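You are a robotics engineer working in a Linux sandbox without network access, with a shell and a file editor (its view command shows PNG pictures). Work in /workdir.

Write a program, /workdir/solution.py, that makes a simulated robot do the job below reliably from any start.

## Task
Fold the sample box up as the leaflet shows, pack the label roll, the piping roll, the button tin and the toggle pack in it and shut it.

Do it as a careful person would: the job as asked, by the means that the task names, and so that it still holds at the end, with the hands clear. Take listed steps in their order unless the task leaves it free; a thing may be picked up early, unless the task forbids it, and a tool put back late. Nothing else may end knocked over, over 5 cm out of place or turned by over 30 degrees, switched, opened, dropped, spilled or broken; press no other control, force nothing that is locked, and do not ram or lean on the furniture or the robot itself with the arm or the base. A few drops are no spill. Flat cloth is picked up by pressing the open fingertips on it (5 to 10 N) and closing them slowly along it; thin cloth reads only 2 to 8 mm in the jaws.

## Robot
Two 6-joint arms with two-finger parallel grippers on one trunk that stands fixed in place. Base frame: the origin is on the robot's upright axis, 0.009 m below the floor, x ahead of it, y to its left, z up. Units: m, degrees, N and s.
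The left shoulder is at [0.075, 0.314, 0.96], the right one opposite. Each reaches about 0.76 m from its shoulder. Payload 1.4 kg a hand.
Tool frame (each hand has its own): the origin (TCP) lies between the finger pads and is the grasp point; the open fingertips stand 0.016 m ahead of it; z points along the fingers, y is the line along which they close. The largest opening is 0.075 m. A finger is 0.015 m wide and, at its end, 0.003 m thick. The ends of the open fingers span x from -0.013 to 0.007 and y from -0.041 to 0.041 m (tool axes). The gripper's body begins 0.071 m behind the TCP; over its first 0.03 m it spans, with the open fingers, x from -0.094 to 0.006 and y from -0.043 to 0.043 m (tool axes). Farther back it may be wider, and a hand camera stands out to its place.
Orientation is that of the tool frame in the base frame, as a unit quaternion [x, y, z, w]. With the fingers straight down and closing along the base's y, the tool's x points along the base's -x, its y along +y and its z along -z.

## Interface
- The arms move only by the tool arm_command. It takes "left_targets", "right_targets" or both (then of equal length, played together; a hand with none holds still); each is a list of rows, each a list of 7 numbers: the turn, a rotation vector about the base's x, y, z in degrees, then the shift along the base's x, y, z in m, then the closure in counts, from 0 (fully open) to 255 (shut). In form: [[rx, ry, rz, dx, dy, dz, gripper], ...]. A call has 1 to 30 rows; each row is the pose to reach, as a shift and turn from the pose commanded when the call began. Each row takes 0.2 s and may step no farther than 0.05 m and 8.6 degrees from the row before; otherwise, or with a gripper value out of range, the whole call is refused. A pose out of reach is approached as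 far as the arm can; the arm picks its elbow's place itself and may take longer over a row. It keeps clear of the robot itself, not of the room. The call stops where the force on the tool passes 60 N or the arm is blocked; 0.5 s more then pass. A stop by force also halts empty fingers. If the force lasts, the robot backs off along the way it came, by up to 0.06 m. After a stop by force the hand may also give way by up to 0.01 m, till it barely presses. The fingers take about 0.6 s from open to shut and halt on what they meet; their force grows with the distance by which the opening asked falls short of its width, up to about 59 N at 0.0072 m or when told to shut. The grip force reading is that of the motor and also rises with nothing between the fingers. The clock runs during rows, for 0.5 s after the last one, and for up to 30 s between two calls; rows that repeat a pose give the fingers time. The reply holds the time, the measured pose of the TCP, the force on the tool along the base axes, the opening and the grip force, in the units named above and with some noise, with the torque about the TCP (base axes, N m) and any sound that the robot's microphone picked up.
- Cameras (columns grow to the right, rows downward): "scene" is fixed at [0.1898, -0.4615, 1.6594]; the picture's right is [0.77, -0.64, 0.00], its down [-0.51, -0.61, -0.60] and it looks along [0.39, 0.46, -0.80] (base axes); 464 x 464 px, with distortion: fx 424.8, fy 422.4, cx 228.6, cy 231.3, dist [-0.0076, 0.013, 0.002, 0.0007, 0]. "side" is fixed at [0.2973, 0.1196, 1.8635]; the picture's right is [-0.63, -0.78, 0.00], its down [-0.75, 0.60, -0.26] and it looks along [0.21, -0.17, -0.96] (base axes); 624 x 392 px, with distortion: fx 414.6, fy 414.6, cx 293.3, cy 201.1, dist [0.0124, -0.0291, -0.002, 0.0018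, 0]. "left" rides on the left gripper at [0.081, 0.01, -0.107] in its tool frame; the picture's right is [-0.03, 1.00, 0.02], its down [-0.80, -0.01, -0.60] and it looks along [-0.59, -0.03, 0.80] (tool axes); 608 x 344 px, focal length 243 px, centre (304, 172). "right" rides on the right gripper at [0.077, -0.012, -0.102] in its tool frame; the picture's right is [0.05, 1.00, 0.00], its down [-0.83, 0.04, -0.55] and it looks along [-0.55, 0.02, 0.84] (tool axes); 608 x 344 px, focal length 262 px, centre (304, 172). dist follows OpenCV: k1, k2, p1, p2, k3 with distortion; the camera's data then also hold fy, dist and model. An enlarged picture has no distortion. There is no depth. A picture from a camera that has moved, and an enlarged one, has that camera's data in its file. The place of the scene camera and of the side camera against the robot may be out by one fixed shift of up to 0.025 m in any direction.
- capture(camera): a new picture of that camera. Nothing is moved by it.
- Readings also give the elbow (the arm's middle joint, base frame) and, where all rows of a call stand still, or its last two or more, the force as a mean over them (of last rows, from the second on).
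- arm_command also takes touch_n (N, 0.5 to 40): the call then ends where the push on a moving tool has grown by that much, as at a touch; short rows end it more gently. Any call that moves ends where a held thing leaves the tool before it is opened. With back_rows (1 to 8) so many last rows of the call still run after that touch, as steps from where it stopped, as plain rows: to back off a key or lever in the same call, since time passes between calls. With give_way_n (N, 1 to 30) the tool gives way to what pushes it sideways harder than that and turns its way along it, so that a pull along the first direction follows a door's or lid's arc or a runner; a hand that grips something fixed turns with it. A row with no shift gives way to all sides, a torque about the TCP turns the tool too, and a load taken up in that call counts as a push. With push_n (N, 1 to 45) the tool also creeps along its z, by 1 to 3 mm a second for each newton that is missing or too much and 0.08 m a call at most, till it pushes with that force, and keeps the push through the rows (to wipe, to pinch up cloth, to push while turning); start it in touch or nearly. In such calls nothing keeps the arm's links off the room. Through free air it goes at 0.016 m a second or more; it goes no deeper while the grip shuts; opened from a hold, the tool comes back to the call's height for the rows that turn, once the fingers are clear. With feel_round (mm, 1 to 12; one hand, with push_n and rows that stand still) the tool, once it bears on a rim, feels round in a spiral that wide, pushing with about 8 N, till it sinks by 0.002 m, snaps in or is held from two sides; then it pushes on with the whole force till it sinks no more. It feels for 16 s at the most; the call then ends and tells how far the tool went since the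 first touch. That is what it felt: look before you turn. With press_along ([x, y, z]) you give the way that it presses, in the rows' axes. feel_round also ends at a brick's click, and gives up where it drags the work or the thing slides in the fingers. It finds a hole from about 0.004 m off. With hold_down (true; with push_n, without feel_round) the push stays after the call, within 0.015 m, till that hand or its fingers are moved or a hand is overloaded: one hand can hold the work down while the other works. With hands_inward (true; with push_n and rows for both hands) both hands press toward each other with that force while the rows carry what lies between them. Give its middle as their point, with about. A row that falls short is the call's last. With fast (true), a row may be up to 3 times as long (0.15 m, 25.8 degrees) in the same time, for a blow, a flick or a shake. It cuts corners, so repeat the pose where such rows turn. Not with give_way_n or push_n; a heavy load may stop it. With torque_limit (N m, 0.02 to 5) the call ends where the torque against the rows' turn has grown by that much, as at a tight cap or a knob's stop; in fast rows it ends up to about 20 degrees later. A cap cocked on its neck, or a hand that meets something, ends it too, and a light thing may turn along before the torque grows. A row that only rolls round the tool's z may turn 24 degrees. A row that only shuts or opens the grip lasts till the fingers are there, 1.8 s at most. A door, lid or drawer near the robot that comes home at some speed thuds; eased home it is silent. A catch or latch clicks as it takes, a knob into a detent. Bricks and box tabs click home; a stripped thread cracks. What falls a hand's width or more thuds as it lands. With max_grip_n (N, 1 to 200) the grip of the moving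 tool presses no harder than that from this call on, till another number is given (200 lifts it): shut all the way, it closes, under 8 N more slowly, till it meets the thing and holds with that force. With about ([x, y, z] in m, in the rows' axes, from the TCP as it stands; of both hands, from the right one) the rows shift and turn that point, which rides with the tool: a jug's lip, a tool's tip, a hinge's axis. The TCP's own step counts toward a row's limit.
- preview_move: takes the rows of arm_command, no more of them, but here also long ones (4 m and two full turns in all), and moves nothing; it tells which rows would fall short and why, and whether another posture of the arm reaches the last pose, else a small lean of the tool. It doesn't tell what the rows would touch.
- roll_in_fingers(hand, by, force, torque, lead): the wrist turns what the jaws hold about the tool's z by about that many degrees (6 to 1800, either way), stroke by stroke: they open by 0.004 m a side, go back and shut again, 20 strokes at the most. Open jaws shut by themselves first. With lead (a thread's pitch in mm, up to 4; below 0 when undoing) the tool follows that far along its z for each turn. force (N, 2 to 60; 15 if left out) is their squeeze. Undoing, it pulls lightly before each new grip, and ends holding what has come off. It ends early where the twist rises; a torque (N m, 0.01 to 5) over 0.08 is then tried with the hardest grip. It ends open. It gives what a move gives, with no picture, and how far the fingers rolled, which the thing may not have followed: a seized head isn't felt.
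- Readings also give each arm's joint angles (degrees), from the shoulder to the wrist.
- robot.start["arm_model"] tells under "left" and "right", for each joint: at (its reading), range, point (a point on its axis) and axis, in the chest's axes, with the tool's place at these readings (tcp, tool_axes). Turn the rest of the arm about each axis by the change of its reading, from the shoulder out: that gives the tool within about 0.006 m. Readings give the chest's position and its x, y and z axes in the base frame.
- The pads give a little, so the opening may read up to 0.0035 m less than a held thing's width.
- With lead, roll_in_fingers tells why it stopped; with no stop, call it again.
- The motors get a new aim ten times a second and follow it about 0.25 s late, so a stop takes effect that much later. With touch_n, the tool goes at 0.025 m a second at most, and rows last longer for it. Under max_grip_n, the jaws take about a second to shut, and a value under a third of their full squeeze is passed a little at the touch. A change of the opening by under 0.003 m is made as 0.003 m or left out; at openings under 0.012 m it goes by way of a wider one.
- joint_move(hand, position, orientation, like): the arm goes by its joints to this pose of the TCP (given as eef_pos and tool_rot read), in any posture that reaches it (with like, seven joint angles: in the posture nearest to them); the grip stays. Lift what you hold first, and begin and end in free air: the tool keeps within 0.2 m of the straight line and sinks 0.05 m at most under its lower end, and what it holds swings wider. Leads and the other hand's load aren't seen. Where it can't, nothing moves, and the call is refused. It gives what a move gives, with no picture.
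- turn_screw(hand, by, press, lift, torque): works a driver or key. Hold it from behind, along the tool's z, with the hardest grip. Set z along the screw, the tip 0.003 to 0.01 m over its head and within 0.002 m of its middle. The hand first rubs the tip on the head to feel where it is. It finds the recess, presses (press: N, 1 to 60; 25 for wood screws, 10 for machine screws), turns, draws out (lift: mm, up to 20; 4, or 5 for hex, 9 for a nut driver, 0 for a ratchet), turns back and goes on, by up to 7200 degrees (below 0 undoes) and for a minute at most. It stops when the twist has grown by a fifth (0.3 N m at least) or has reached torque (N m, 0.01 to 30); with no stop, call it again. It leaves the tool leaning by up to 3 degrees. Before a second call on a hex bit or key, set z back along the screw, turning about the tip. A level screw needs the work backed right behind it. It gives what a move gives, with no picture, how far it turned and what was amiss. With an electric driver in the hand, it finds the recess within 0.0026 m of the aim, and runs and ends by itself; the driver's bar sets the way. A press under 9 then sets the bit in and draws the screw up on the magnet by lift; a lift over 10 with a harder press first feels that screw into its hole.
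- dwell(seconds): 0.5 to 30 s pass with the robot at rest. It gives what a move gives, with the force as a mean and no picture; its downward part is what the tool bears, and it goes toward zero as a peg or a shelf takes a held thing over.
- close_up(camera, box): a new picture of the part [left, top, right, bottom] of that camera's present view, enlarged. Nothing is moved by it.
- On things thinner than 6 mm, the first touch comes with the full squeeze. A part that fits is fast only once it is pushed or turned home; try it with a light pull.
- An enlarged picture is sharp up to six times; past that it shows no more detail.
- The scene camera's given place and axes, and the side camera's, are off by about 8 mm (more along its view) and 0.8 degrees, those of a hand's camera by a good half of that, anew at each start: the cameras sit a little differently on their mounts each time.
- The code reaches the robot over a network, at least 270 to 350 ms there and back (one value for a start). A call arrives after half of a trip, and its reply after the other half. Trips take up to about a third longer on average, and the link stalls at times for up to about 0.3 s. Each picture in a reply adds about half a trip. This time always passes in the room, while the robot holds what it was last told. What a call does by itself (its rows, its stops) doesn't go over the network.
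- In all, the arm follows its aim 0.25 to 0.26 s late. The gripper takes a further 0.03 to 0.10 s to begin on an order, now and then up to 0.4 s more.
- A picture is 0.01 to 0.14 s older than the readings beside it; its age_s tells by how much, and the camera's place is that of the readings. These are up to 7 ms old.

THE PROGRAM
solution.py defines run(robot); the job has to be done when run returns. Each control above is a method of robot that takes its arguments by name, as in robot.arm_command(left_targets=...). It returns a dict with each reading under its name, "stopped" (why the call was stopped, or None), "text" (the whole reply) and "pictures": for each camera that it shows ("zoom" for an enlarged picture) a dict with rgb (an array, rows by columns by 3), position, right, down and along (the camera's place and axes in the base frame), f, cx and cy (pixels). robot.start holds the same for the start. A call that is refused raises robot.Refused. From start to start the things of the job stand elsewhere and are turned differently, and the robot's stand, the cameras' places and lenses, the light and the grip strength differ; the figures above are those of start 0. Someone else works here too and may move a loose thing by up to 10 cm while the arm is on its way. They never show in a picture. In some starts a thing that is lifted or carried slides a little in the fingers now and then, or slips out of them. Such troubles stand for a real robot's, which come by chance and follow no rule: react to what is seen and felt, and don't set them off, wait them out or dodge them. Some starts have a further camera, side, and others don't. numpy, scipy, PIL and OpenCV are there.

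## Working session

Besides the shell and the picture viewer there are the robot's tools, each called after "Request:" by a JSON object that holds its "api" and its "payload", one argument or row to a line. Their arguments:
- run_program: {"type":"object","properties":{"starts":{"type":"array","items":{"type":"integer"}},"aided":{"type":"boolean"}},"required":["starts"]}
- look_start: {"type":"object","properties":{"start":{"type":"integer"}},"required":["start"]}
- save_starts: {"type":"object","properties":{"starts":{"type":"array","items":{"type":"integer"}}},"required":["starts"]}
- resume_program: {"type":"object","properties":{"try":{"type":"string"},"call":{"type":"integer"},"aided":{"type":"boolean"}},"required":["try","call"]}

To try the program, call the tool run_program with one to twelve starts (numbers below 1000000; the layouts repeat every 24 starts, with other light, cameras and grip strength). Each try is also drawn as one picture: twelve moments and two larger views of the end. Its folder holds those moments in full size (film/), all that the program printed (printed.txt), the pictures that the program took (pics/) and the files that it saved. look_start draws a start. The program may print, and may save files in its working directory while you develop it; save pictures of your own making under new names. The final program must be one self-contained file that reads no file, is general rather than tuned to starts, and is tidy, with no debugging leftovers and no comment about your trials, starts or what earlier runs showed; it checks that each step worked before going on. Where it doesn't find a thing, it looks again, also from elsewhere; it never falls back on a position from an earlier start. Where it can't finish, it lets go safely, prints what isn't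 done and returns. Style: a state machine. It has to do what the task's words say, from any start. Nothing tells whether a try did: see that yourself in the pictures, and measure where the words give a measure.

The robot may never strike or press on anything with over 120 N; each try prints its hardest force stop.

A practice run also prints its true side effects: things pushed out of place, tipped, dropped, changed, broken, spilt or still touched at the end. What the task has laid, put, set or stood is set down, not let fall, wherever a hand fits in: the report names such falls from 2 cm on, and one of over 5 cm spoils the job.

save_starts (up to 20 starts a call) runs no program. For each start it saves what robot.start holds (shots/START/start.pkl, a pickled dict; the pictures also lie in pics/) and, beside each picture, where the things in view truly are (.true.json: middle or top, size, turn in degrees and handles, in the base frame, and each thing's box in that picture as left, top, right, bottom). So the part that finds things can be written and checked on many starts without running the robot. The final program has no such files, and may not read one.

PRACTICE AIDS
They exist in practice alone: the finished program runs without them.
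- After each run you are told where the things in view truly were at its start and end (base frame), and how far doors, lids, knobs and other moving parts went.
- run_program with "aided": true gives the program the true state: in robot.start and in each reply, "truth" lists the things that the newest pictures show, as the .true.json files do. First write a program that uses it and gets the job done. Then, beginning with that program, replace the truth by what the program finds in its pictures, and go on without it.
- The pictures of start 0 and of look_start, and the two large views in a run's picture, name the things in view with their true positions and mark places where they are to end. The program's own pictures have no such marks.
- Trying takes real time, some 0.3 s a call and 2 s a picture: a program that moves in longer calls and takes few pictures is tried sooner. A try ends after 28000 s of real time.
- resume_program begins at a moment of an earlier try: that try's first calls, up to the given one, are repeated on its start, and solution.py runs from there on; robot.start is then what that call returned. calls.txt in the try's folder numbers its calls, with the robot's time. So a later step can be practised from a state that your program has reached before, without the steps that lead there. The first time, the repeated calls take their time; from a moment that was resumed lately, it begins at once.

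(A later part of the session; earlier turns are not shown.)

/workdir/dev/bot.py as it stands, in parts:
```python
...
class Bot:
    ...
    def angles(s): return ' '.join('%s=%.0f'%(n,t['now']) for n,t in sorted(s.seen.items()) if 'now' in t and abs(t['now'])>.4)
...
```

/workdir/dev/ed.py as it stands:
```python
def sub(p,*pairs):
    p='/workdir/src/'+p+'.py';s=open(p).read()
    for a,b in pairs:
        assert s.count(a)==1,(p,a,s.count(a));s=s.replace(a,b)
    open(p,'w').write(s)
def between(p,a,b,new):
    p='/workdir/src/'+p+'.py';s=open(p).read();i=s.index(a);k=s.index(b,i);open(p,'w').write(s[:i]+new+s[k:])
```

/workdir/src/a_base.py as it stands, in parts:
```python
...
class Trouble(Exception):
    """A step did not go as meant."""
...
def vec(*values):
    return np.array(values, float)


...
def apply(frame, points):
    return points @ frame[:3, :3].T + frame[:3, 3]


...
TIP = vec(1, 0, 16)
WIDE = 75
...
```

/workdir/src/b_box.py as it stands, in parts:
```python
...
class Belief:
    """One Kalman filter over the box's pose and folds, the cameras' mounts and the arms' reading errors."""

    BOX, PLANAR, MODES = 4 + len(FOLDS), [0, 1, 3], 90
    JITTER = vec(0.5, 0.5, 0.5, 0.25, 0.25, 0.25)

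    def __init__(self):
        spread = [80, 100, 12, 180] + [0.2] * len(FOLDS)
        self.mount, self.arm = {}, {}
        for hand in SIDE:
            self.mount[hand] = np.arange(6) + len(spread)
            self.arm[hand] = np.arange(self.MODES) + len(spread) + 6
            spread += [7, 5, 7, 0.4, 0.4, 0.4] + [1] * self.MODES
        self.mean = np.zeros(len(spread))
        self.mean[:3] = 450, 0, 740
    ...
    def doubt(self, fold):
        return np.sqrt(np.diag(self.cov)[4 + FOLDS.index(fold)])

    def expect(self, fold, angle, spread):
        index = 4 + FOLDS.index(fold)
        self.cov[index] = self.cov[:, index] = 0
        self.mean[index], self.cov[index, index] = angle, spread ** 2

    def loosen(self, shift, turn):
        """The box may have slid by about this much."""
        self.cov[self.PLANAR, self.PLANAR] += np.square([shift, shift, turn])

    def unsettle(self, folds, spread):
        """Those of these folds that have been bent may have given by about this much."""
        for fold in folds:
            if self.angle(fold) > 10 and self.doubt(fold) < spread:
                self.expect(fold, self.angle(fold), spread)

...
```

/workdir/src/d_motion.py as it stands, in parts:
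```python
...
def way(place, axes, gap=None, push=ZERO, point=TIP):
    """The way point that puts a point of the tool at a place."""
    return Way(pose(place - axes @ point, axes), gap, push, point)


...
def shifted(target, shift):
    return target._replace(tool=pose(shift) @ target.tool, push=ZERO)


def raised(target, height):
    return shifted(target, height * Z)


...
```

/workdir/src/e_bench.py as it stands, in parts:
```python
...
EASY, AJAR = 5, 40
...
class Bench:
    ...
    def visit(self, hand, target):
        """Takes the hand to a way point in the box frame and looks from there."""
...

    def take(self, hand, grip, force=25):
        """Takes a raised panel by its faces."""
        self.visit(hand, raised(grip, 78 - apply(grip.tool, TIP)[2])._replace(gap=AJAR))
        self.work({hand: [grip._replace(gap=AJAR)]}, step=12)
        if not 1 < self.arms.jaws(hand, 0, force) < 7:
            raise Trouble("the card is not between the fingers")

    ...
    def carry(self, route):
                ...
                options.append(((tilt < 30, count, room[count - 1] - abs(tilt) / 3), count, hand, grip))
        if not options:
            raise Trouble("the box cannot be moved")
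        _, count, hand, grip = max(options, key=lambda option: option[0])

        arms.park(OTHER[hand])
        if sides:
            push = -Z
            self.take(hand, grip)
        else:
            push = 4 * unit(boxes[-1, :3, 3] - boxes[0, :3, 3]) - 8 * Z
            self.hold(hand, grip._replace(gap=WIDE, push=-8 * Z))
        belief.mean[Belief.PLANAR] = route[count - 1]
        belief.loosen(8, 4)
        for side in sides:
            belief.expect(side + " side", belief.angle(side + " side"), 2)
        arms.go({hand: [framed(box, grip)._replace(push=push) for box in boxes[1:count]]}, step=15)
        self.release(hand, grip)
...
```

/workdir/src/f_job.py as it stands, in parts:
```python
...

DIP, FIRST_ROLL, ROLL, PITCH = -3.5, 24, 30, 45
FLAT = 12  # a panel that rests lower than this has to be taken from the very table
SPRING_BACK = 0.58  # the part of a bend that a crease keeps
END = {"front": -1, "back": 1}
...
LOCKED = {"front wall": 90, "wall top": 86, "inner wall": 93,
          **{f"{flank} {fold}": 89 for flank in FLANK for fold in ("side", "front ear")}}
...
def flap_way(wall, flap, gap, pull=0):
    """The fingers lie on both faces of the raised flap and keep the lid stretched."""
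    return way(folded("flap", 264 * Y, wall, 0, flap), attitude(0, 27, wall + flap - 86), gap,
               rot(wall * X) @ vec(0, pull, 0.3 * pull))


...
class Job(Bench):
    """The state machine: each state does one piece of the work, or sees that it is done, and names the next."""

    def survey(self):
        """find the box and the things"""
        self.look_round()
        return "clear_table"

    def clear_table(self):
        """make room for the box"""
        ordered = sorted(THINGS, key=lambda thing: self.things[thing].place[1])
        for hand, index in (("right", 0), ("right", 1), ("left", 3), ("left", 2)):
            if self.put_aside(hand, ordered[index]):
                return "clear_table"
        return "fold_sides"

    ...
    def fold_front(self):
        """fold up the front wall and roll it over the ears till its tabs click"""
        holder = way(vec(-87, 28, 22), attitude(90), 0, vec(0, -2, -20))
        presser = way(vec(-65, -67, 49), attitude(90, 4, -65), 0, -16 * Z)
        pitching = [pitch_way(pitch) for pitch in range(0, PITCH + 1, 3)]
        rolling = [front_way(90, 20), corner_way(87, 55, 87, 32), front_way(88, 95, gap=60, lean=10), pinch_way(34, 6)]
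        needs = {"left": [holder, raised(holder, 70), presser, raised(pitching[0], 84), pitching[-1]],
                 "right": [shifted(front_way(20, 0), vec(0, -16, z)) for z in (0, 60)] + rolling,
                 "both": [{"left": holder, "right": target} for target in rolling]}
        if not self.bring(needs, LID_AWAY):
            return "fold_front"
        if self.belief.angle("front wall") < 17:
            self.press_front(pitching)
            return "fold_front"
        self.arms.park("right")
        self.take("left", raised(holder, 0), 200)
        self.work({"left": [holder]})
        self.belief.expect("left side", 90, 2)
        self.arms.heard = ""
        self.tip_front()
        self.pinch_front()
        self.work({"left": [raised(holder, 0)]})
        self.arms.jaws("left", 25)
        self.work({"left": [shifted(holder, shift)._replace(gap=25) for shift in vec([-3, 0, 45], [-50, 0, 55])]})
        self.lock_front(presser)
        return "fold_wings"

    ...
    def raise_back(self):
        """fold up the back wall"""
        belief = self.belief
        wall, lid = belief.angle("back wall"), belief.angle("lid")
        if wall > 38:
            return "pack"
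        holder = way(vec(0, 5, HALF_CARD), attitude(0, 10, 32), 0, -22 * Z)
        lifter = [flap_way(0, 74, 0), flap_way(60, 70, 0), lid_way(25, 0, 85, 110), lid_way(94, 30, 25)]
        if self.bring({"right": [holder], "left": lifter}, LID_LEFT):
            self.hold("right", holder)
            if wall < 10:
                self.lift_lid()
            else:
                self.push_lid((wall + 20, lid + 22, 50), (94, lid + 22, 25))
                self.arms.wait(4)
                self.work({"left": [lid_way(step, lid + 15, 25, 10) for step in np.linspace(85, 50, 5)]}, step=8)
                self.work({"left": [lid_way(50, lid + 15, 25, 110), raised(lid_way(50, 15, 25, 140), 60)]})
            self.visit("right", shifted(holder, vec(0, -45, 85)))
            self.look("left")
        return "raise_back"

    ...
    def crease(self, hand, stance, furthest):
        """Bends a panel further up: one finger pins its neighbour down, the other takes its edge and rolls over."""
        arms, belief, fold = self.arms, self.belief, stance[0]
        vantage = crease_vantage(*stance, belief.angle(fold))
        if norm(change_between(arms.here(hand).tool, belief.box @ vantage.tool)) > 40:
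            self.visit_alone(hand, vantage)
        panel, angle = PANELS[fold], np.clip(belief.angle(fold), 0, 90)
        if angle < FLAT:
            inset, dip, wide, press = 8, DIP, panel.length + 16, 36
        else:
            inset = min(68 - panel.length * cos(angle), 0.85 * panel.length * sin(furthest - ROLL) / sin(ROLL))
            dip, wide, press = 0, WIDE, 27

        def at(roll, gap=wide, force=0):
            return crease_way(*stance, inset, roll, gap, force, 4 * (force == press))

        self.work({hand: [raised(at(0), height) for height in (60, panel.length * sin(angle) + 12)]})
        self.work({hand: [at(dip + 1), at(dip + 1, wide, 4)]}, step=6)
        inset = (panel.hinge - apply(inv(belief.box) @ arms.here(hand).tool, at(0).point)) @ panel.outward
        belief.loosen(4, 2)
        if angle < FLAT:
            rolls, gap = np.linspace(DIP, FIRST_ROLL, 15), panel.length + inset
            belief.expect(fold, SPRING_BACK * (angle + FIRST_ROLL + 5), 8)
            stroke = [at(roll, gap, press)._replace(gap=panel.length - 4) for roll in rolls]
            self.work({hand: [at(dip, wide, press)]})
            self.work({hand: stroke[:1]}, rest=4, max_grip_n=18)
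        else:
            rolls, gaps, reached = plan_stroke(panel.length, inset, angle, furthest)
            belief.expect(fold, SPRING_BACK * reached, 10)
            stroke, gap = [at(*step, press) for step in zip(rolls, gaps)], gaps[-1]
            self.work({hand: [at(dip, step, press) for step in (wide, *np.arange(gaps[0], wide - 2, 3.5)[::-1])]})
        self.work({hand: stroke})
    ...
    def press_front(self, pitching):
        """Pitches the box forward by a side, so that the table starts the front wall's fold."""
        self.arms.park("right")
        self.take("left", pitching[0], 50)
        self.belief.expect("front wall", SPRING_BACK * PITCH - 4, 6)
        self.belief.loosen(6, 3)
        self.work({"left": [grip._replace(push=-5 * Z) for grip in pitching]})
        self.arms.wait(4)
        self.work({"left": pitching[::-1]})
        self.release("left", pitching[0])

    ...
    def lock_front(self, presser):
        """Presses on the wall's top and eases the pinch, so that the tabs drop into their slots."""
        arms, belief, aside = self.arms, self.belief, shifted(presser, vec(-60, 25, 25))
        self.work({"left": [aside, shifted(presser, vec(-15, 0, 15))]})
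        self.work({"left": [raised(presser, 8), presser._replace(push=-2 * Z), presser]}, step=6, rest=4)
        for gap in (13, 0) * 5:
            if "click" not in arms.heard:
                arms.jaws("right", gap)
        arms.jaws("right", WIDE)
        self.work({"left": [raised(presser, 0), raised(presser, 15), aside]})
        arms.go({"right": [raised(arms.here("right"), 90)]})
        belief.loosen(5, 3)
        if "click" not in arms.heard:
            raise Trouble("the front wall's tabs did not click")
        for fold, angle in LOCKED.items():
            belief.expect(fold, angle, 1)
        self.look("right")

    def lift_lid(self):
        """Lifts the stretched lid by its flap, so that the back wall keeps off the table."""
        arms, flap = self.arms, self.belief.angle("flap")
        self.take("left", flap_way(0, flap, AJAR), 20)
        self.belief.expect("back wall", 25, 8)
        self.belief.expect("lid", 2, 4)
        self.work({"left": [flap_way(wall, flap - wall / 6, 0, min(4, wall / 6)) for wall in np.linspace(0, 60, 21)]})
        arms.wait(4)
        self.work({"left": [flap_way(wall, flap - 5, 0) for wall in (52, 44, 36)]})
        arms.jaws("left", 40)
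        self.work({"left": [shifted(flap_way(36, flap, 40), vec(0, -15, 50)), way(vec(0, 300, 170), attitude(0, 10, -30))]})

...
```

Request:
{"api": "resume_program", "payload": {
  "try": "110_start4",
  "call": 318,
  "aided": true
}}

```text
start 4: the program ran to its end; ended at 1015 s after 46 calls; force stops 0; side effects: none; picture: runs/112_start4/film.png
truly, at the start (base frame, m): sample box middle [0.449, 0.05, 0.732], turned -105.0 degrees; label roll middle [0.387, -0.375, 0.741]; sample box inside top [0.451, 0.049, 0.734], turned -105.0 degrees; piping roll middle [0.368, -0.205, 0.741]; button tin middle [0.266, 0.217, 0.741], turned 17.0 degrees; toggle pack middle [0.411, 0.26, 0.741], turned 160.0 degrees; sample box right side middle [0.421, -0.057, 0.732], turned to 0.0 degrees (shut 90.0, open 0.0); sample box right front ear middle [0.326, -0.031, 0.732], turned to -0.0 degrees (shut 90.0, open 0.0); sample box inner wall middle [0.305, 0.088, 0.732], turned to 0.0 degrees (shut 90.0, open 0.0); sample box left front ear middle [0.383, 0.181, 0.732], turned to -0.0 degrees (shut 90.0, open 0.0); sample box wall top middle [0.331, 0.081, 0.732], turned to -0.0 degrees (shut 90.0, open 0.0); sample box front wall middle [0.357, 0.074, 0.732], turned to -0.0 degrees (shut 90.0, open 0.0); sample box right back ear middle [0.512, -0.081, 0.732], turned to 0.0 degrees (shut 90.0, open 0.0); sample box left side middle [0.477, 0.156, 0.732], turned to 0.0 degrees (shut 90.0, open 0.0); sample box right lid wing middle [0.605, -0.095, 0.732], turned to 0.0 degrees (shut 90.0, open 0.0); sample box back wall middle [0.541, 0.025, 0.732], turned to -0.0 degrees (shut 90.0, open 0.0)
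truly, at the end (base frame, m): sample box middle [0.495, 0.02, 0.733], turned 48.0 degrees; label roll middle [0.387, -0.375, 0.741]; piping roll middle [0.446, -0.297, 0.741]; button tin middle [0.309, 0.39, 0.741], turned 119.0 degrees; toggle pack middle [0.406, 0.364, 0.741], turned -169.0 degrees; sample box lid flap middle [0.293, 0.201, 0.733], turned to 0.1 degrees (shut 90.0, open 0.0); sample box right lid wing middle [0.421, 0.22, 0.736], turned to 11.7 degrees (shut 90.0, open 0.0); sample box lid middle [0.357, 0.144, 0.732], turned to 0.0 degrees (shut 90.0, open 0.0); sample box left lid wing middle [0.288, 0.071, 0.733], turned to 0.1 degrees (shut 90.0, open 0.0); sample box right back ear middle [0.485, 0.111, 0.756], turned to 91.0 degrees (shut 90.0, open 0.0); sample box back wall middle [0.424, 0.084, 0.733], turned to -0.1 degrees (shut 90.0, open 0.0); sample box left side middle [0.437, -0.044, 0.756], turned to 90.5 degrees (shut 90.0, open 0.0); sample box left back ear middle [0.404, 0.021, 0.756], turned to 90.0 degrees (shut 90.0, open 0.0); sample box right side middle [0.553, 0.085, 0.756], turned to 88.9 degrees (shut 90.0, open 0.0)
truly, parts that move: sample box right side turns from 90 (shut) to 0 (open) degrees: 0 at the start, 0 to 88.9 on the way, 88.9 at the end; sample box right front ear turns from 90 (shut) to 0 (open) degrees: -0 at the start, -0 to -0 on the way, -0 at the end; sample box inner wall turns from 90 (shut) to 0 (open) degrees: 0 at the start, 0 to 95.1 on the way, 95.1 at the end; sample box left front ear turns from 90 (shut) to 0 (open) degrees: -0 at the start, -0 to 89.6 on the way, 89.6 at the end; sample box wall top turns from 90 (shut) to 0 (open) degrees: -0 at the start, -0 to 84 on the way, 84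 at the end; sample box front wall turns from 90 (shut) to 0 (open) degrees: -0 at the start, -0 to 89.4 on the way, 89.4 at the end; sample box right back ear turns from 90 (shut) to 0 (open) degrees: 0 at the start, 0 to 91 on the way, 91 at the end; sample box left side turns from 90 (shut) to 0 (open) degrees: 0 at the start, 0 to 90.5 on the way, 90.5 at the end
```

```bash
cd /workdir; grep "^X\|Error\|TROUBLE" runs/112_start4/log.txt | cut -c1-420
```

```text
X {'inset': 13, 'order': -3} i11 r-2.6 g59.9/0 a0.1 | i10 r-2.7 g49.4/16 a0.1 | i9 r0.2 g47.0/14 a3.9 | i6 r3.1 g44.2/12 a7.5 | i7 r5.9 g43.9/11 a9.9 | i7 r8.7 g41.2/0 a0.6 rest 0.6
X {'inset': 18, 'order': -8} i17 r-2.3 g65.0/0 a0.6 | i15 r-2.4 g54.5/14 a0.6 | i14 r-0.0 g53.0/14 a4.1 | i12 r3.5 g49.8/13 a9.1 | i13 r5.8 g49.6/12 a12.4 | i13 r8.5 g49.4/11 a15.8 | i13 r11.5 g46.6/0 a1.4 rest 1.4
X {'inset': 13, 'order': -3, 'shove': 8} i15 r-2.8 g60.6/0 a1.4 | i12 r-2.8 g51.0/14 a1.4 | i13 r-0.2 g50.3/16 a5.1 | i13 r2.2 g50.2/15 a8.4 | i13 r5.0 g49.4/15 a12.3 | i11 r8.3 g46.6/13 a16.4 | i10 r10.9 g44.9/12 a19.4 | i9 r14.1 g44.6/10 a23.3 | i9 r17.0 g44.3/8 a26.9 | i10 r23.4 g43.4/4 a34.1 rest 11.7
```

```bash
cd /workdir && cp src/z_exp.py dev/xstroke.py; : > src/z_exp.py; python3 - <<'E'
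import sys;sys.path[:0]=['dev']
from ed import *
sub('f_job',
('''            inset, dip, wide, press = 8, DIP, panel.length + 16, 36
''','''            inset, dip, wide, press = 20, DIP, panel.length + 28, 36
            shove = SHOVES[self.flat_strokes[fold] % len(SHOVES)]
            self.flat_strokes[fold] += 1
'''),
('dip, wide, press = 0, WIDE, 27','dip, wide, press, shove = 0, WIDE, 27, SHOVES[0]'),
('4 * (force == press)','shove * (force == press)'),('gap=panel.length - 4)','gap=panel.length + 7)'),
('''SPRING_BACK = ''','''SHOVES = 4, 8, 11  # tried in turn on a flat panel: a harder shove at its edge lifts better, but may slide the box
SPRING_BACK = '''),
('''names the next."""

''','''names the next."""

    def __init__(self, robot):
        super().__init__(robot)
        self.flat_strokes = Counter()

'''),
('self.take("left", raised(holder, 0), 200)','self.take("left", "left side", raised(holder, 0), 200)'),
('self.take("left", pitching[0], 50)','self.take("left", "left side", pitching[0], 50)'),
('self.take("left", flap_way(','self.take("left", "flap", flap_way('),
('''        for fold, angle in LOCKED.items():
            belief.expect(fold, angle, 1)
''','''        belief.lock(LOCKED)
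'''),
('''            return "pack"
        holder = way(vec(0, 5''','''            return "pack"
        if wall < 10 and belief.angle("flap") < 48:
            return "fold_flap"
        holder = way(vec(0, 5'''))
sub('b_box',('''    JITTER = vec(0.5, 0.5, 0.5, 0.25, 0.25, 0.25)
''','''    JITTER = vec(0.5, 0.5, 0.5, 0.25, 0.25, 0.25)
    locked = ()
'''),
('''    def loosen(self''','''    def lock(self, angles):
        """These folds are held at their angles for good."""
        self.locked = tuple(angles)
        for fold, angle in angles.items():
            self.expect(fold, angle, 1)

    def loosen(self'''),
('if self.angle(fold) > 10 and self.doubt(fold) < spread:','if self.angle(fold) > 10 and self.doubt(fold) < spread and fold not in self.locked:'))
sub('e_bench',('''    def take(self, hand, grip, force=25):
        """Takes a raised panel by its faces."""
        self.visit(hand, raised(grip, 78 - apply(grip.tool, TIP)[2])._replace(gap=AJAR))
''','''    def take(self, hand, fold, grip, force=25):
        """Takes a raised panel by its faces, coming down along them."""
        along = grip.tool[:3, 2]
        self.visit(hand, shifted(grip, along / along[2] * (78 - apply(grip.tool, TIP)[2]))._replace(gap=AJAR))
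'''),
('''            raise Trouble("the card is not between the fingers")''','''            self.belief.unsettle([fold], 25)
            raise Trouble(f"the {fold} is not between the fingers")'''),
('''            self.take(hand, grip)
''','''            self.take(hand, "right side" if grip.tool[0, 3] > 0 else "left side", grip)
'''))
E
./build "resume='110_start4/state318',ticks=40,fails=2,idle=6,until='pack'"
```

```text
(no output)
```

Request:
{"api": "resume_program", "payload": {
  "try": "110_start4",
  "call": 318,
  "aided": true
}}

```text
start 4: the program ran to its end; ended at 1080 s after 50 calls; force stops 0; side effects: none; picture: runs/113_start4/film.png
truly, at the start (base frame, m): sample box middle [0.449, 0.05, 0.732], turned -105.0 degrees; label roll middle [0.387, -0.375, 0.741]; sample box inside top [0.451, 0.049, 0.734], turned -105.0 degrees; piping roll middle [0.368, -0.205, 0.741]; button tin middle [0.266, 0.217, 0.741], turned 17.0 degrees; toggle pack middle [0.411, 0.26, 0.741], turned 160.0 degrees; sample box right side middle [0.421, -0.057, 0.732], turned to 0.0 degrees (shut 90.0, open 0.0); sample box right front ear middle [0.326, -0.031, 0.732], turned to -0.0 degrees (shut 90.0, open 0.0); sample box inner wall middle [0.305, 0.088, 0.732], turned to 0.0 degrees (shut 90.0, open 0.0); sample box left front ear middle [0.383, 0.181, 0.732], turned to -0.0 degrees (shut 90.0, open 0.0); sample box wall top middle [0.331, 0.081, 0.732], turned to -0.0 degrees (shut 90.0, open 0.0); sample box front wall middle [0.357, 0.074, 0.732], turned to -0.0 degrees (shut 90.0, open 0.0); sample box right back ear middle [0.512, -0.081, 0.732], turned to 0.0 degrees (shut 90.0, open 0.0); sample box left side middle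 [0.477, 0.156, 0.732], turned to 0.0 degrees (shut 90.0, open 0.0); sample box right lid wing middle [0.605, -0.095, 0.732], turned to 0.0 degrees (shut 90.0, open 0.0); sample box back wall middle [0.541, 0.025, 0.732], turned to -0.0 degrees (shut 90.0, open 0.0)
truly, at the end (base frame, m): sample box middle [0.495, 0.02, 0.733], turned 48.0 degrees; label roll middle [0.387, -0.375, 0.741]; piping roll middle [0.446, -0.297, 0.741]; button tin middle [0.309, 0.39, 0.741], turned 119.0 degrees; toggle pack middle [0.406, 0.364, 0.741], turned -169.0 degrees; sample box right lid wing middle [0.421, 0.22, 0.733], turned to 0.2 degrees (shut 90.0, open 0.0); sample box right back ear middle [0.485, 0.11, 0.756], turned to 91.0 degrees (shut 90.0, open 0.0); sample box lid middle [0.357, 0.144, 0.732], turned to 0.0 degrees (shut 90.0, open 0.0); sample box lid flap middle [0.293, 0.201, 0.733], turned to 0.1 degrees (shut 90.0, open 0.0); sample box back wall middle [0.424, 0.084, 0.733], turned to -0.0 degrees (shut 90.0, open 0.0); sample box right side middle [0.553, 0.085, 0.756], turned to 88.9 degrees (shut 90.0, open 0.0); sample box left back ear middle [0.404, 0.021, 0.756], turned to 90.0 degrees (shut 90.0, open 0.0); sample box left lid wing middle [0.288, 0.071, 0.733], turned to 0.1 degrees (shut 90.0, open 0.0); sample box wall top middle [0.546, -0.026, 0.78], turned to 84.0 degrees (shut 90.0, open 0.0); sample box inner wall middle [0.543, -0.023, 0.757], turned to 95.1 degrees (shut 90.0, open 0.0); sample box left side middle [0.437, -0.044, 0.756], turned to 90.4 degrees (shut 90.0, open 0.0)
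truly, parts that move: sample box right side turns from 90 (shut) to 0 (open) degrees: 0 at the start, 0 to 88.9 on the way, 88.9 at the end; sample box right front ear turns from 90 (shut) to 0 (open) degrees: -0 at the start, -0 to -0 on the way, -0 at the end; sample box inner wall turns from 90 (shut) to 0 (open) degrees: 0 at the start, 0 to 95.1 on the way, 95.1 at the end; sample box left front ear turns from 90 (shut) to 0 (open) degrees: -0 at the start, -0 to 89.6 on the way, 89.6 at the end; sample box wall top turns from 90 (shut) to 0 (open) degrees: -0 at the start, -0 to 84 on the way, 84 at the end; sample box front wall turns from 90 (shut) to 0 (open) degrees: -0 at the start, -0 to 89.4 on the way, 89.4 at the end; sample box right back ear turns from 90 (shut) to 0 (open) degrees: 0 at the start, 0 to 91 on the way, 91 at the end; sample box left side turns from 90 (shut) to 0 (open) degrees: 0 at the start, 0 to 90.5 on the way, 90.4 at the end
```

```bash
cd /workdir; ./sm 113; grep -A3 "crease:26" runs/113_start4/log.txt | grep -v "^--" | tr -s ' ' | cut -c1-90 | head -30
```

```text
113_start4 |wings@318 l:rw0 -0 6 7 7 7 7     if D.idle>=CFG.get('idle',4): raise KeyError('no progress') KeyError: 'no progress' t1053
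323 crease:26 l[ 63 191 0] g67/0 F[ -4 0 -36] | 
324 crease:27 l[ 65 190 1] g56/15 F[ -4 0 -36] | 
325 crease:33 l[ 65 188 5] g45/0 F[ -4 0 -36] | 
326 crease:34 | 
331 crease:26 l[ 61 190 1] g67/0 F[ -8 0 -36] | 
332 crease:27 l[ 64 191 1] g56/13 F[ -8 0 -36] | 
333 crease:33 l[ 63 188 4] g45/0 F[ -8 0 -36] | 
334 crease:34 | 
339 crease:26 l[ 59 190 1] g67/0 F[-11 0 -36] | 
340 crease:27 l[ 61 190 1] g58/15 F[-11 0 -36] | 
341 crease:33 l[ 60 187 5] g45/0 F[-11 0 -36] | 
342 crease:34 | 
347 crease:26 l[ 63 192 0] g67/0 F[ -4 0 -36] | 
348 crease:27 l[ 65 190 2] g56/13 F[ -4 0 -36] | 
349 crease:33 l[ 65 189 4] g45/0 F[ -4 0 -36] | 
350 crease:34 | 
355 crease:26 l[ 61 189 0] g67/0 F[ -8 0 -36] | 
356 crease:27 l[ 64 189 1] g56/14 F[ -8 0 -36] | 
357 crease:33 l[ 63 186 5] g47/0 F[ -8 0 -36] | 
358 crease:34 | 
363 crease:26 l[ 61 190 1] g67/0 F[-11 0 -36] | 
364 crease:27 l[ 63 191 1] g56/15 F[-11 0 -36] | 
365 crease:33 l[ 62 188 4] g47/0 F[-11 0 -36] | 
366 crease:34 | 
```

```bash
cd /workdir && cp dev/xstroke.py src/z_exp.py; ./build "resume='110_start4/state318',ticks=1,state='xrun',hand='left',stance=('right wing',-1,0),variants=[dict(inset=20,order=-7,shove=8,stops=(4,)),dict(inset=20,order=-7,shove=8,stops=(8,)),dict(inset=20,order=-7,shove=8,stops=(8,),per=.7),dict(inset=20,order=-7,shove=4),dict(inset=20,order=-7,shove=8)]"
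```

```text
(no output)
```

Request:
{"api": "resume_program", "payload": {
  "try": "110_start4",
  "call": 318,
  "aided": true
}}

```text
start 4: the program ran to its end; ended at 1028 s after 48 calls; force stops 0; side effects: none; picture: runs/114_start4/film.png
truly, at the start (base frame, m): sample box middle [0.449, 0.05, 0.732], turned -105.0 degrees; label roll middle [0.387, -0.375, 0.741]; sample box inside top [0.451, 0.049, 0.734], turned -105.0 degrees; piping roll middle [0.368, -0.205, 0.741]; button tin middle [0.266, 0.217, 0.741], turned 17.0 degrees; toggle pack middle [0.411, 0.26, 0.741], turned 160.0 degrees; sample box right side middle [0.421, -0.057, 0.732], turned to 0.0 degrees (shut 90.0, open 0.0); sample box right front ear middle [0.326, -0.031, 0.732], turned to -0.0 degrees (shut 90.0, open 0.0); sample box inner wall middle [0.305, 0.088, 0.732], turned to 0.0 degrees (shut 90.0, open 0.0); sample box left front ear middle [0.383, 0.181, 0.732], turned to -0.0 degrees (shut 90.0, open 0.0); sample box wall top middle [0.331, 0.081, 0.732], turned to -0.0 degrees (shut 90.0, open 0.0); sample box front wall middle [0.357, 0.074, 0.732], turned to -0.0 degrees (shut 90.0, open 0.0); sample box right back ear middle [0.512, -0.081, 0.732], turned to 0.0 degrees (shut 90.0, open 0.0); sample box left side middle [0.477, 0.156, 0.732], turned to 0.0 degrees (shut 90.0, open 0.0); sample box right lid wing middle [0.605, -0.095, 0.732], turned to 0.0 degrees (shut 90.0, open 0.0); sample box back wall middle [0.541, 0.025, 0.732], turned to -0.0 degrees (shut 90.0, open 0.0)
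truly, at the end (base frame, m): sample box middle [0.495, 0.02, 0.733], turned 48.0 degrees; label roll middle [0.387, -0.375, 0.741]; piping roll middle [0.446, -0.297, 0.741]; button tin middle [0.309, 0.39, 0.741], turned 119.0 degrees; toggle pack middle [0.406, 0.364, 0.741], turned -169.0 degrees; sample box lid flap middle [0.293, 0.201, 0.733], turned to 0.1 degrees (shut 90.0, open 0.0); sample box right lid wing middle [0.421, 0.22, 0.737], turned to 13.4 degrees (shut 90.0, open 0.0); sample box lid middle [0.357, 0.144, 0.733], turned to 0.0 degrees (shut 90.0, open 0.0); sample box left lid wing middle [0.288, 0.071, 0.733], turned to 0.1 degrees (shut 90.0, open 0.0); sample box right back ear middle [0.485, 0.11, 0.756], turned to 91.0 degrees (shut 90.0, open 0.0); sample box back wall middle [0.424, 0.084, 0.733], turned to -0.0 degrees (shut 90.0, open 0.0); sample box left side middle [0.437, -0.044, 0.756], turned to 90.5 degrees (shut 90.0, open 0.0); sample box left back ear middle [0.404, 0.021, 0.756], turned to 90.0 degrees (shut 90.0, open 0.0); sample box right side middle [0.553, 0.085, 0.756], turned to 88.9 degrees (shut 90.0, open 0.0)
truly, parts that move: sample box right side turns from 90 (shut) to 0 (open) degrees: 0 at the start, 0 to 88.9 on the way, 88.9 at the end; sample box right front ear turns from 90 (shut) to 0 (open) degrees: -0 at the start, -0 to -0 on the way, -0 at the end; sample box inner wall turns from 90 (shut) to 0 (open) degrees: 0 at the start, 0 to 95.1 on the way, 95.1 at the end; sample box left front ear turns from 90 (shut) to 0 (open) degrees: -0 at the start, -0 to 89.6 on the way, 89.6 at the end; sample box wall top turns from 90 (shut) to 0 (open) degrees: -0 at the start, -0 to 84 on the way, 84 at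 the end; sample box front wall turns from 90 (shut) to 0 (open) degrees: -0 at the start, -0 to 89.4 on the way, 89.4 at the end; sample box right back ear turns from 90 (shut) to 0 (open) degrees: 0 at the start, 0 to 91 on the way, 91 at the end; sample box left side turns from 90 (shut) to 0 (open) degrees: 0 at the start, 0 to 90.5 on the way, 90.5 at the end
```

```bash
cd /workdir; grep "^X\|Error\|TROUBLE" runs/114_start4/log.txt | cut -c1-420
```

```text
X {'inset': 20, 'order': -7, 'shove': 8, 'stops': (4,)} i20 r-2.6 g66.8/0 a0.1 | i17 r-2.7 g55.4/14 a0.1 | i18 r3.3 g54.2/16 a9.0 rest 0.8
X {'inset': 20, 'order': -7, 'shove': 8, 'stops': (8,)} i21 r-2.5 g67.0/0 a0.8 | i18 r-2.7 g56.6/15 a0.8 | i19 r7.1 g54.4/13 a15.8 rest 1.2
X {'inset': 20, 'order': -7, 'shove': 8, 'stops': (8,), 'per': 0.7} i22 r-2.5 g67.3/0 a1.2 | i19 r-2.6 g58.2/15 a1.2 | i19 r7.2 g55.0/13 a16.5 rest 2.1
X {'inset': 20, 'order': -7, 'shove': 4} i19 r-2.2 g67.0/0 a2.1 | i17 r-2.4 g56.8/13 a2.1 | i15 r0.5 g54.1/14 a6.4 | i12 r3.9 g49.6/13 a11.2 | i11 r6.7 g48.5/11 a15.0 | i11 r8.9 g48.2/10 a18.1 | i12 r11.4 g48.1/8 a21.3 | i12 r14.7 g47.8/6 a26.0 | i13 r17.5 g47.3/4 a29.9 | i13 r22.8 g46.6/0 a36.7 rest 13.4
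```

```bash
cd /workdir && : > src/z_exp.py; python3 - <<'E'
import sys;sys.path[:0]=['dev']
from ed import *
sub('f_job',('DIP, FIRST_ROLL, ROLL, PITCH = -3.5, 24, 30, 45\n','DIP, ROLL, PITCH = -3.5, 30, 45\nFIRST_ROLLS = np.interp(range(56), [0, 5, 45, 55], [DIP, 6, 14, 24])  # slowly where a new crease gives\n'),
('np.linspace(DIP, FIRST_ROLL, 15)','FIRST_ROLLS'),('(angle + FIRST_ROLL + 5)','(angle + rolls[-1] + 5)'))
E
./build "resume='110_start4/state318',ticks=40,fails=2,idle=6,until='pack'"
```

```text
(no output)
```

Request:
{"api": "resume_program", "payload": {
  "try": "110_start4",
  "call": 318,
  "aided": true
}}

```text
start 4: the program ran to its end; ended at 1639 s after 210 calls; force stops 0; side effects: none; picture: runs/115_start4/film.png
truly, at the start (base frame, m): sample box middle [0.449, 0.05, 0.732], turned -105.0 degrees; label roll middle [0.387, -0.375, 0.741]; sample box inside top [0.451, 0.049, 0.734], turned -105.0 degrees; piping roll middle [0.368, -0.205, 0.741]; button tin middle [0.266, 0.217, 0.741], turned 17.0 degrees; toggle pack middle [0.411, 0.26, 0.741], turned 160.0 degrees; sample box right side middle [0.421, -0.057, 0.732], turned to 0.0 degrees (shut 90.0, open 0.0); sample box right front ear middle [0.326, -0.031, 0.732], turned to -0.0 degrees (shut 90.0, open 0.0); sample box inner wall middle [0.305, 0.088, 0.732], turned to 0.0 degrees (shut 90.0, open 0.0); sample box left front ear middle [0.383, 0.181, 0.732], turned to -0.0 degrees (shut 90.0, open 0.0); sample box wall top middle [0.331, 0.081, 0.732], turned to -0.0 degrees (shut 90.0, open 0.0); sample box front wall middle [0.357, 0.074, 0.732], turned to -0.0 degrees (shut 90.0, open 0.0); sample box right back ear middle [0.512,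 -0.081, 0.732], turned to 0.0 degrees (shut 90.0, open 0.0); sample box left side middle [0.477, 0.156, 0.732], turned to 0.0 degrees (shut 90.0, open 0.0); sample box right lid wing middle [0.605, -0.095, 0.732], turned to 0.0 degrees (shut 90.0, open 0.0); sample box back wall middle [0.541, 0.025, 0.732], turned to -0.0 degrees (shut 90.0, open 0.0)
truly, at the end (base frame, m): sample box middle [0.402, -0.037, 0.732], turned -11.0 degrees; label roll middle [0.387, -0.375, 0.741]; sample box inside top [0.403, -0.035, 0.734], turned -11.0 degrees; piping roll middle [0.446, -0.297, 0.741]; button tin middle [0.309, 0.39, 0.741], turned 119.0 degrees; toggle pack middle [0.406, 0.364, 0.741], turned -169.0 degrees; sample box wall top middle [0.389, -0.104, 0.78], turned to 84.1 degrees (shut 90.0, open 0.0); sample box inner wall middle [0.39, -0.101, 0.757], turned to 95.0 degrees (shut 90.0, open 0.0); sample box lid flap middle [0.439, 0.151, 0.878], turned to 66.2 degrees (shut 90.0, open 0.0); sample box front wall middle [0.388, -0.108, 0.756], turned to 89.4 degrees (shut 90.0, open 0.0); sample box left side middle [0.317, -0.021, 0.756], turned to 90.2 degrees (shut 90.0, open 0.0); sample box lid middle [0.431, 0.112, 0.813], turned to 0.6 degrees (shut 90.0, open 0.0); sample box right side middle [0.488, -0.054, 0.756], turned to 88.9 degrees (shut 90.0, open 0.0); sample box left back ear middle [0.356, 0.041, 0.756], turned to 90.1 degrees (shut 90.0, open 0.0); sample box left lid wing middle [0.35, 0.117, 0.827], turned to 95.0 degrees (shut 90.0, open 0.0); sample box right back ear middle [0.475, 0.018, 0.756], turned to 90.9 degrees (shut 90.0, open 0.0)
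truly, parts that move: sample box right side turns from 90 (shut) to 0 (open) degrees: 0 at the start, 0 to 88.9 on the way, 88.9 at the end; sample box right front ear turns from 90 (shut) to 0 (open) degrees: -0 at the start, -0 to 89.6 on the way, 89.6 at the end; sample box inner wall turns from 90 (shut) to 0 (open) degrees: 0 at the start, 0 to 95.1 on the way, 95 at the end; sample box left front ear turns from 90 (shut) to 0 (open) degrees: -0 at the start, -0 to 89.6 on the way, 89.6 at the end; sample box wall top turns from 90 (shut) to 0 (open) degrees: -0 at the start, -0 to 84.1 on the way, 84.1 at the end; sample box front wall turns from 90 (shut) to 0 (open) degrees: -0 at the start, -0 to 89.4 on the way, 89.4 at the end; sample box right back ear turns from 90 (shut) to 0 (open) degrees: 0 at the start, 0 to 91 on the way, 90.9 at the end; sample box left side turns from 90 (shut) to 0 (open) degrees: 0 at the start, 0 to 90.5 on the way, 90.2 at the end
```

```bash
cd /workdir; ./sm 115; grep -A2 "crease:27" runs/115_start4/log.txt | grep -v "^--" | tr -s ' ' | cut -c1-90 | head -24
```

```text
115_start4 |wings@318 l:rw0 -0 6 9 21 46 l:lw0 1 7 9 7 9 19 43 miss432 miss432 |flap@432 l:f8 -0 3 10 21 47 |raise_back@485 |pack@528 t1638
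324 crease:27 l[ 65 190 2] g56/15 F[ -4 0 -36] | 
325 crease:33 l[ 68 190 2] g45/0 F[ -4 0 -36] | 
326 crease:33 l[ 67 188 4] g45/0 F[ -4 0 -36] | 
333 crease:27 l[ 63 189 1] g57/14 F[ -8 0 -36] | 
334 crease:33 l[ 68 190 2] g48/12 F[ -8 0 -36] | rw=18
335 crease:33 l[ 68 188 5] g45/0 F[ -8 0 -36] | rw=6
342 crease:27 l[ 64 188 1] g55/15 F[-11 0 -36] | 
343 crease:33 l[ 68 187 4] g48/12 F[-11 0 -36] | rw=24
344 crease:33 l[ 68 187 4] g47/2 F[-11 0 -36] | rw=41
377 crease:27 l[-67 192 1] g56/12 F[ 4 0 -36] | 
378 crease:33 l[-68 192 1] g47/0 F[ 4 0 -36] | 
379 crease:33 l[-66 193 -1] g46/0 F[ 4 0 -36] | 
386 crease:27 l[-65 192 1] g55/13 F[ 8 0 -36] | 
387 crease:33 l[-63 192 1] g46/0 F[ 8 0 -36] | 
388 crease:33 l[-61 188 5] g46/0 F[ 8 0 -36] | 
395 crease:27 l[-63 192 1] g56/15 F[ 11 0 -36] | 
396 crease:33 l[-61 192 1] g47/0 F[ 11 0 -36] | 
397 crease:33 l[-60 190 4] g47/0 F[ 11 0 -36] | 
404 crease:27 l[-65 193 1] g56/13 F[ 4 0 -36] | 
405 crease:33 l[-67 194 1] g45/0 F[ 4 0 -36] | 
406 crease:33 l[-66 194 -1] g44/0 F[ 4 0 -36] | 
413 crease:27 l[-63 192 1] g57/14 F[ 8 0 -36] | 
414 crease:33 l[-61 192 1] g55/15 F[ 8 0 -36] | lw=19
415 crease:33 l[-66 190 4] g48/5 F[ 8 0 -36] | lw=36
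```

```bash
cd /workdir && wc src/*.py && ls runs | tail -5
```

```text
   199   1121   7690 src/a_base.py
   382   2252  18612 src/b_box.py
   176   1140   9145 src/c_things.py
   185   1081   9638 src/d_motion.py
   353   2123  18728 src/e_bench.py
   544   3333  28539 src/f_job.py
   110    446   7875 src/z_dev.py
     0      0      0 src/z_exp.py
  1949  11496 100227 total
111_start4
112_start4
113_start4
114_start4
115_start4
```

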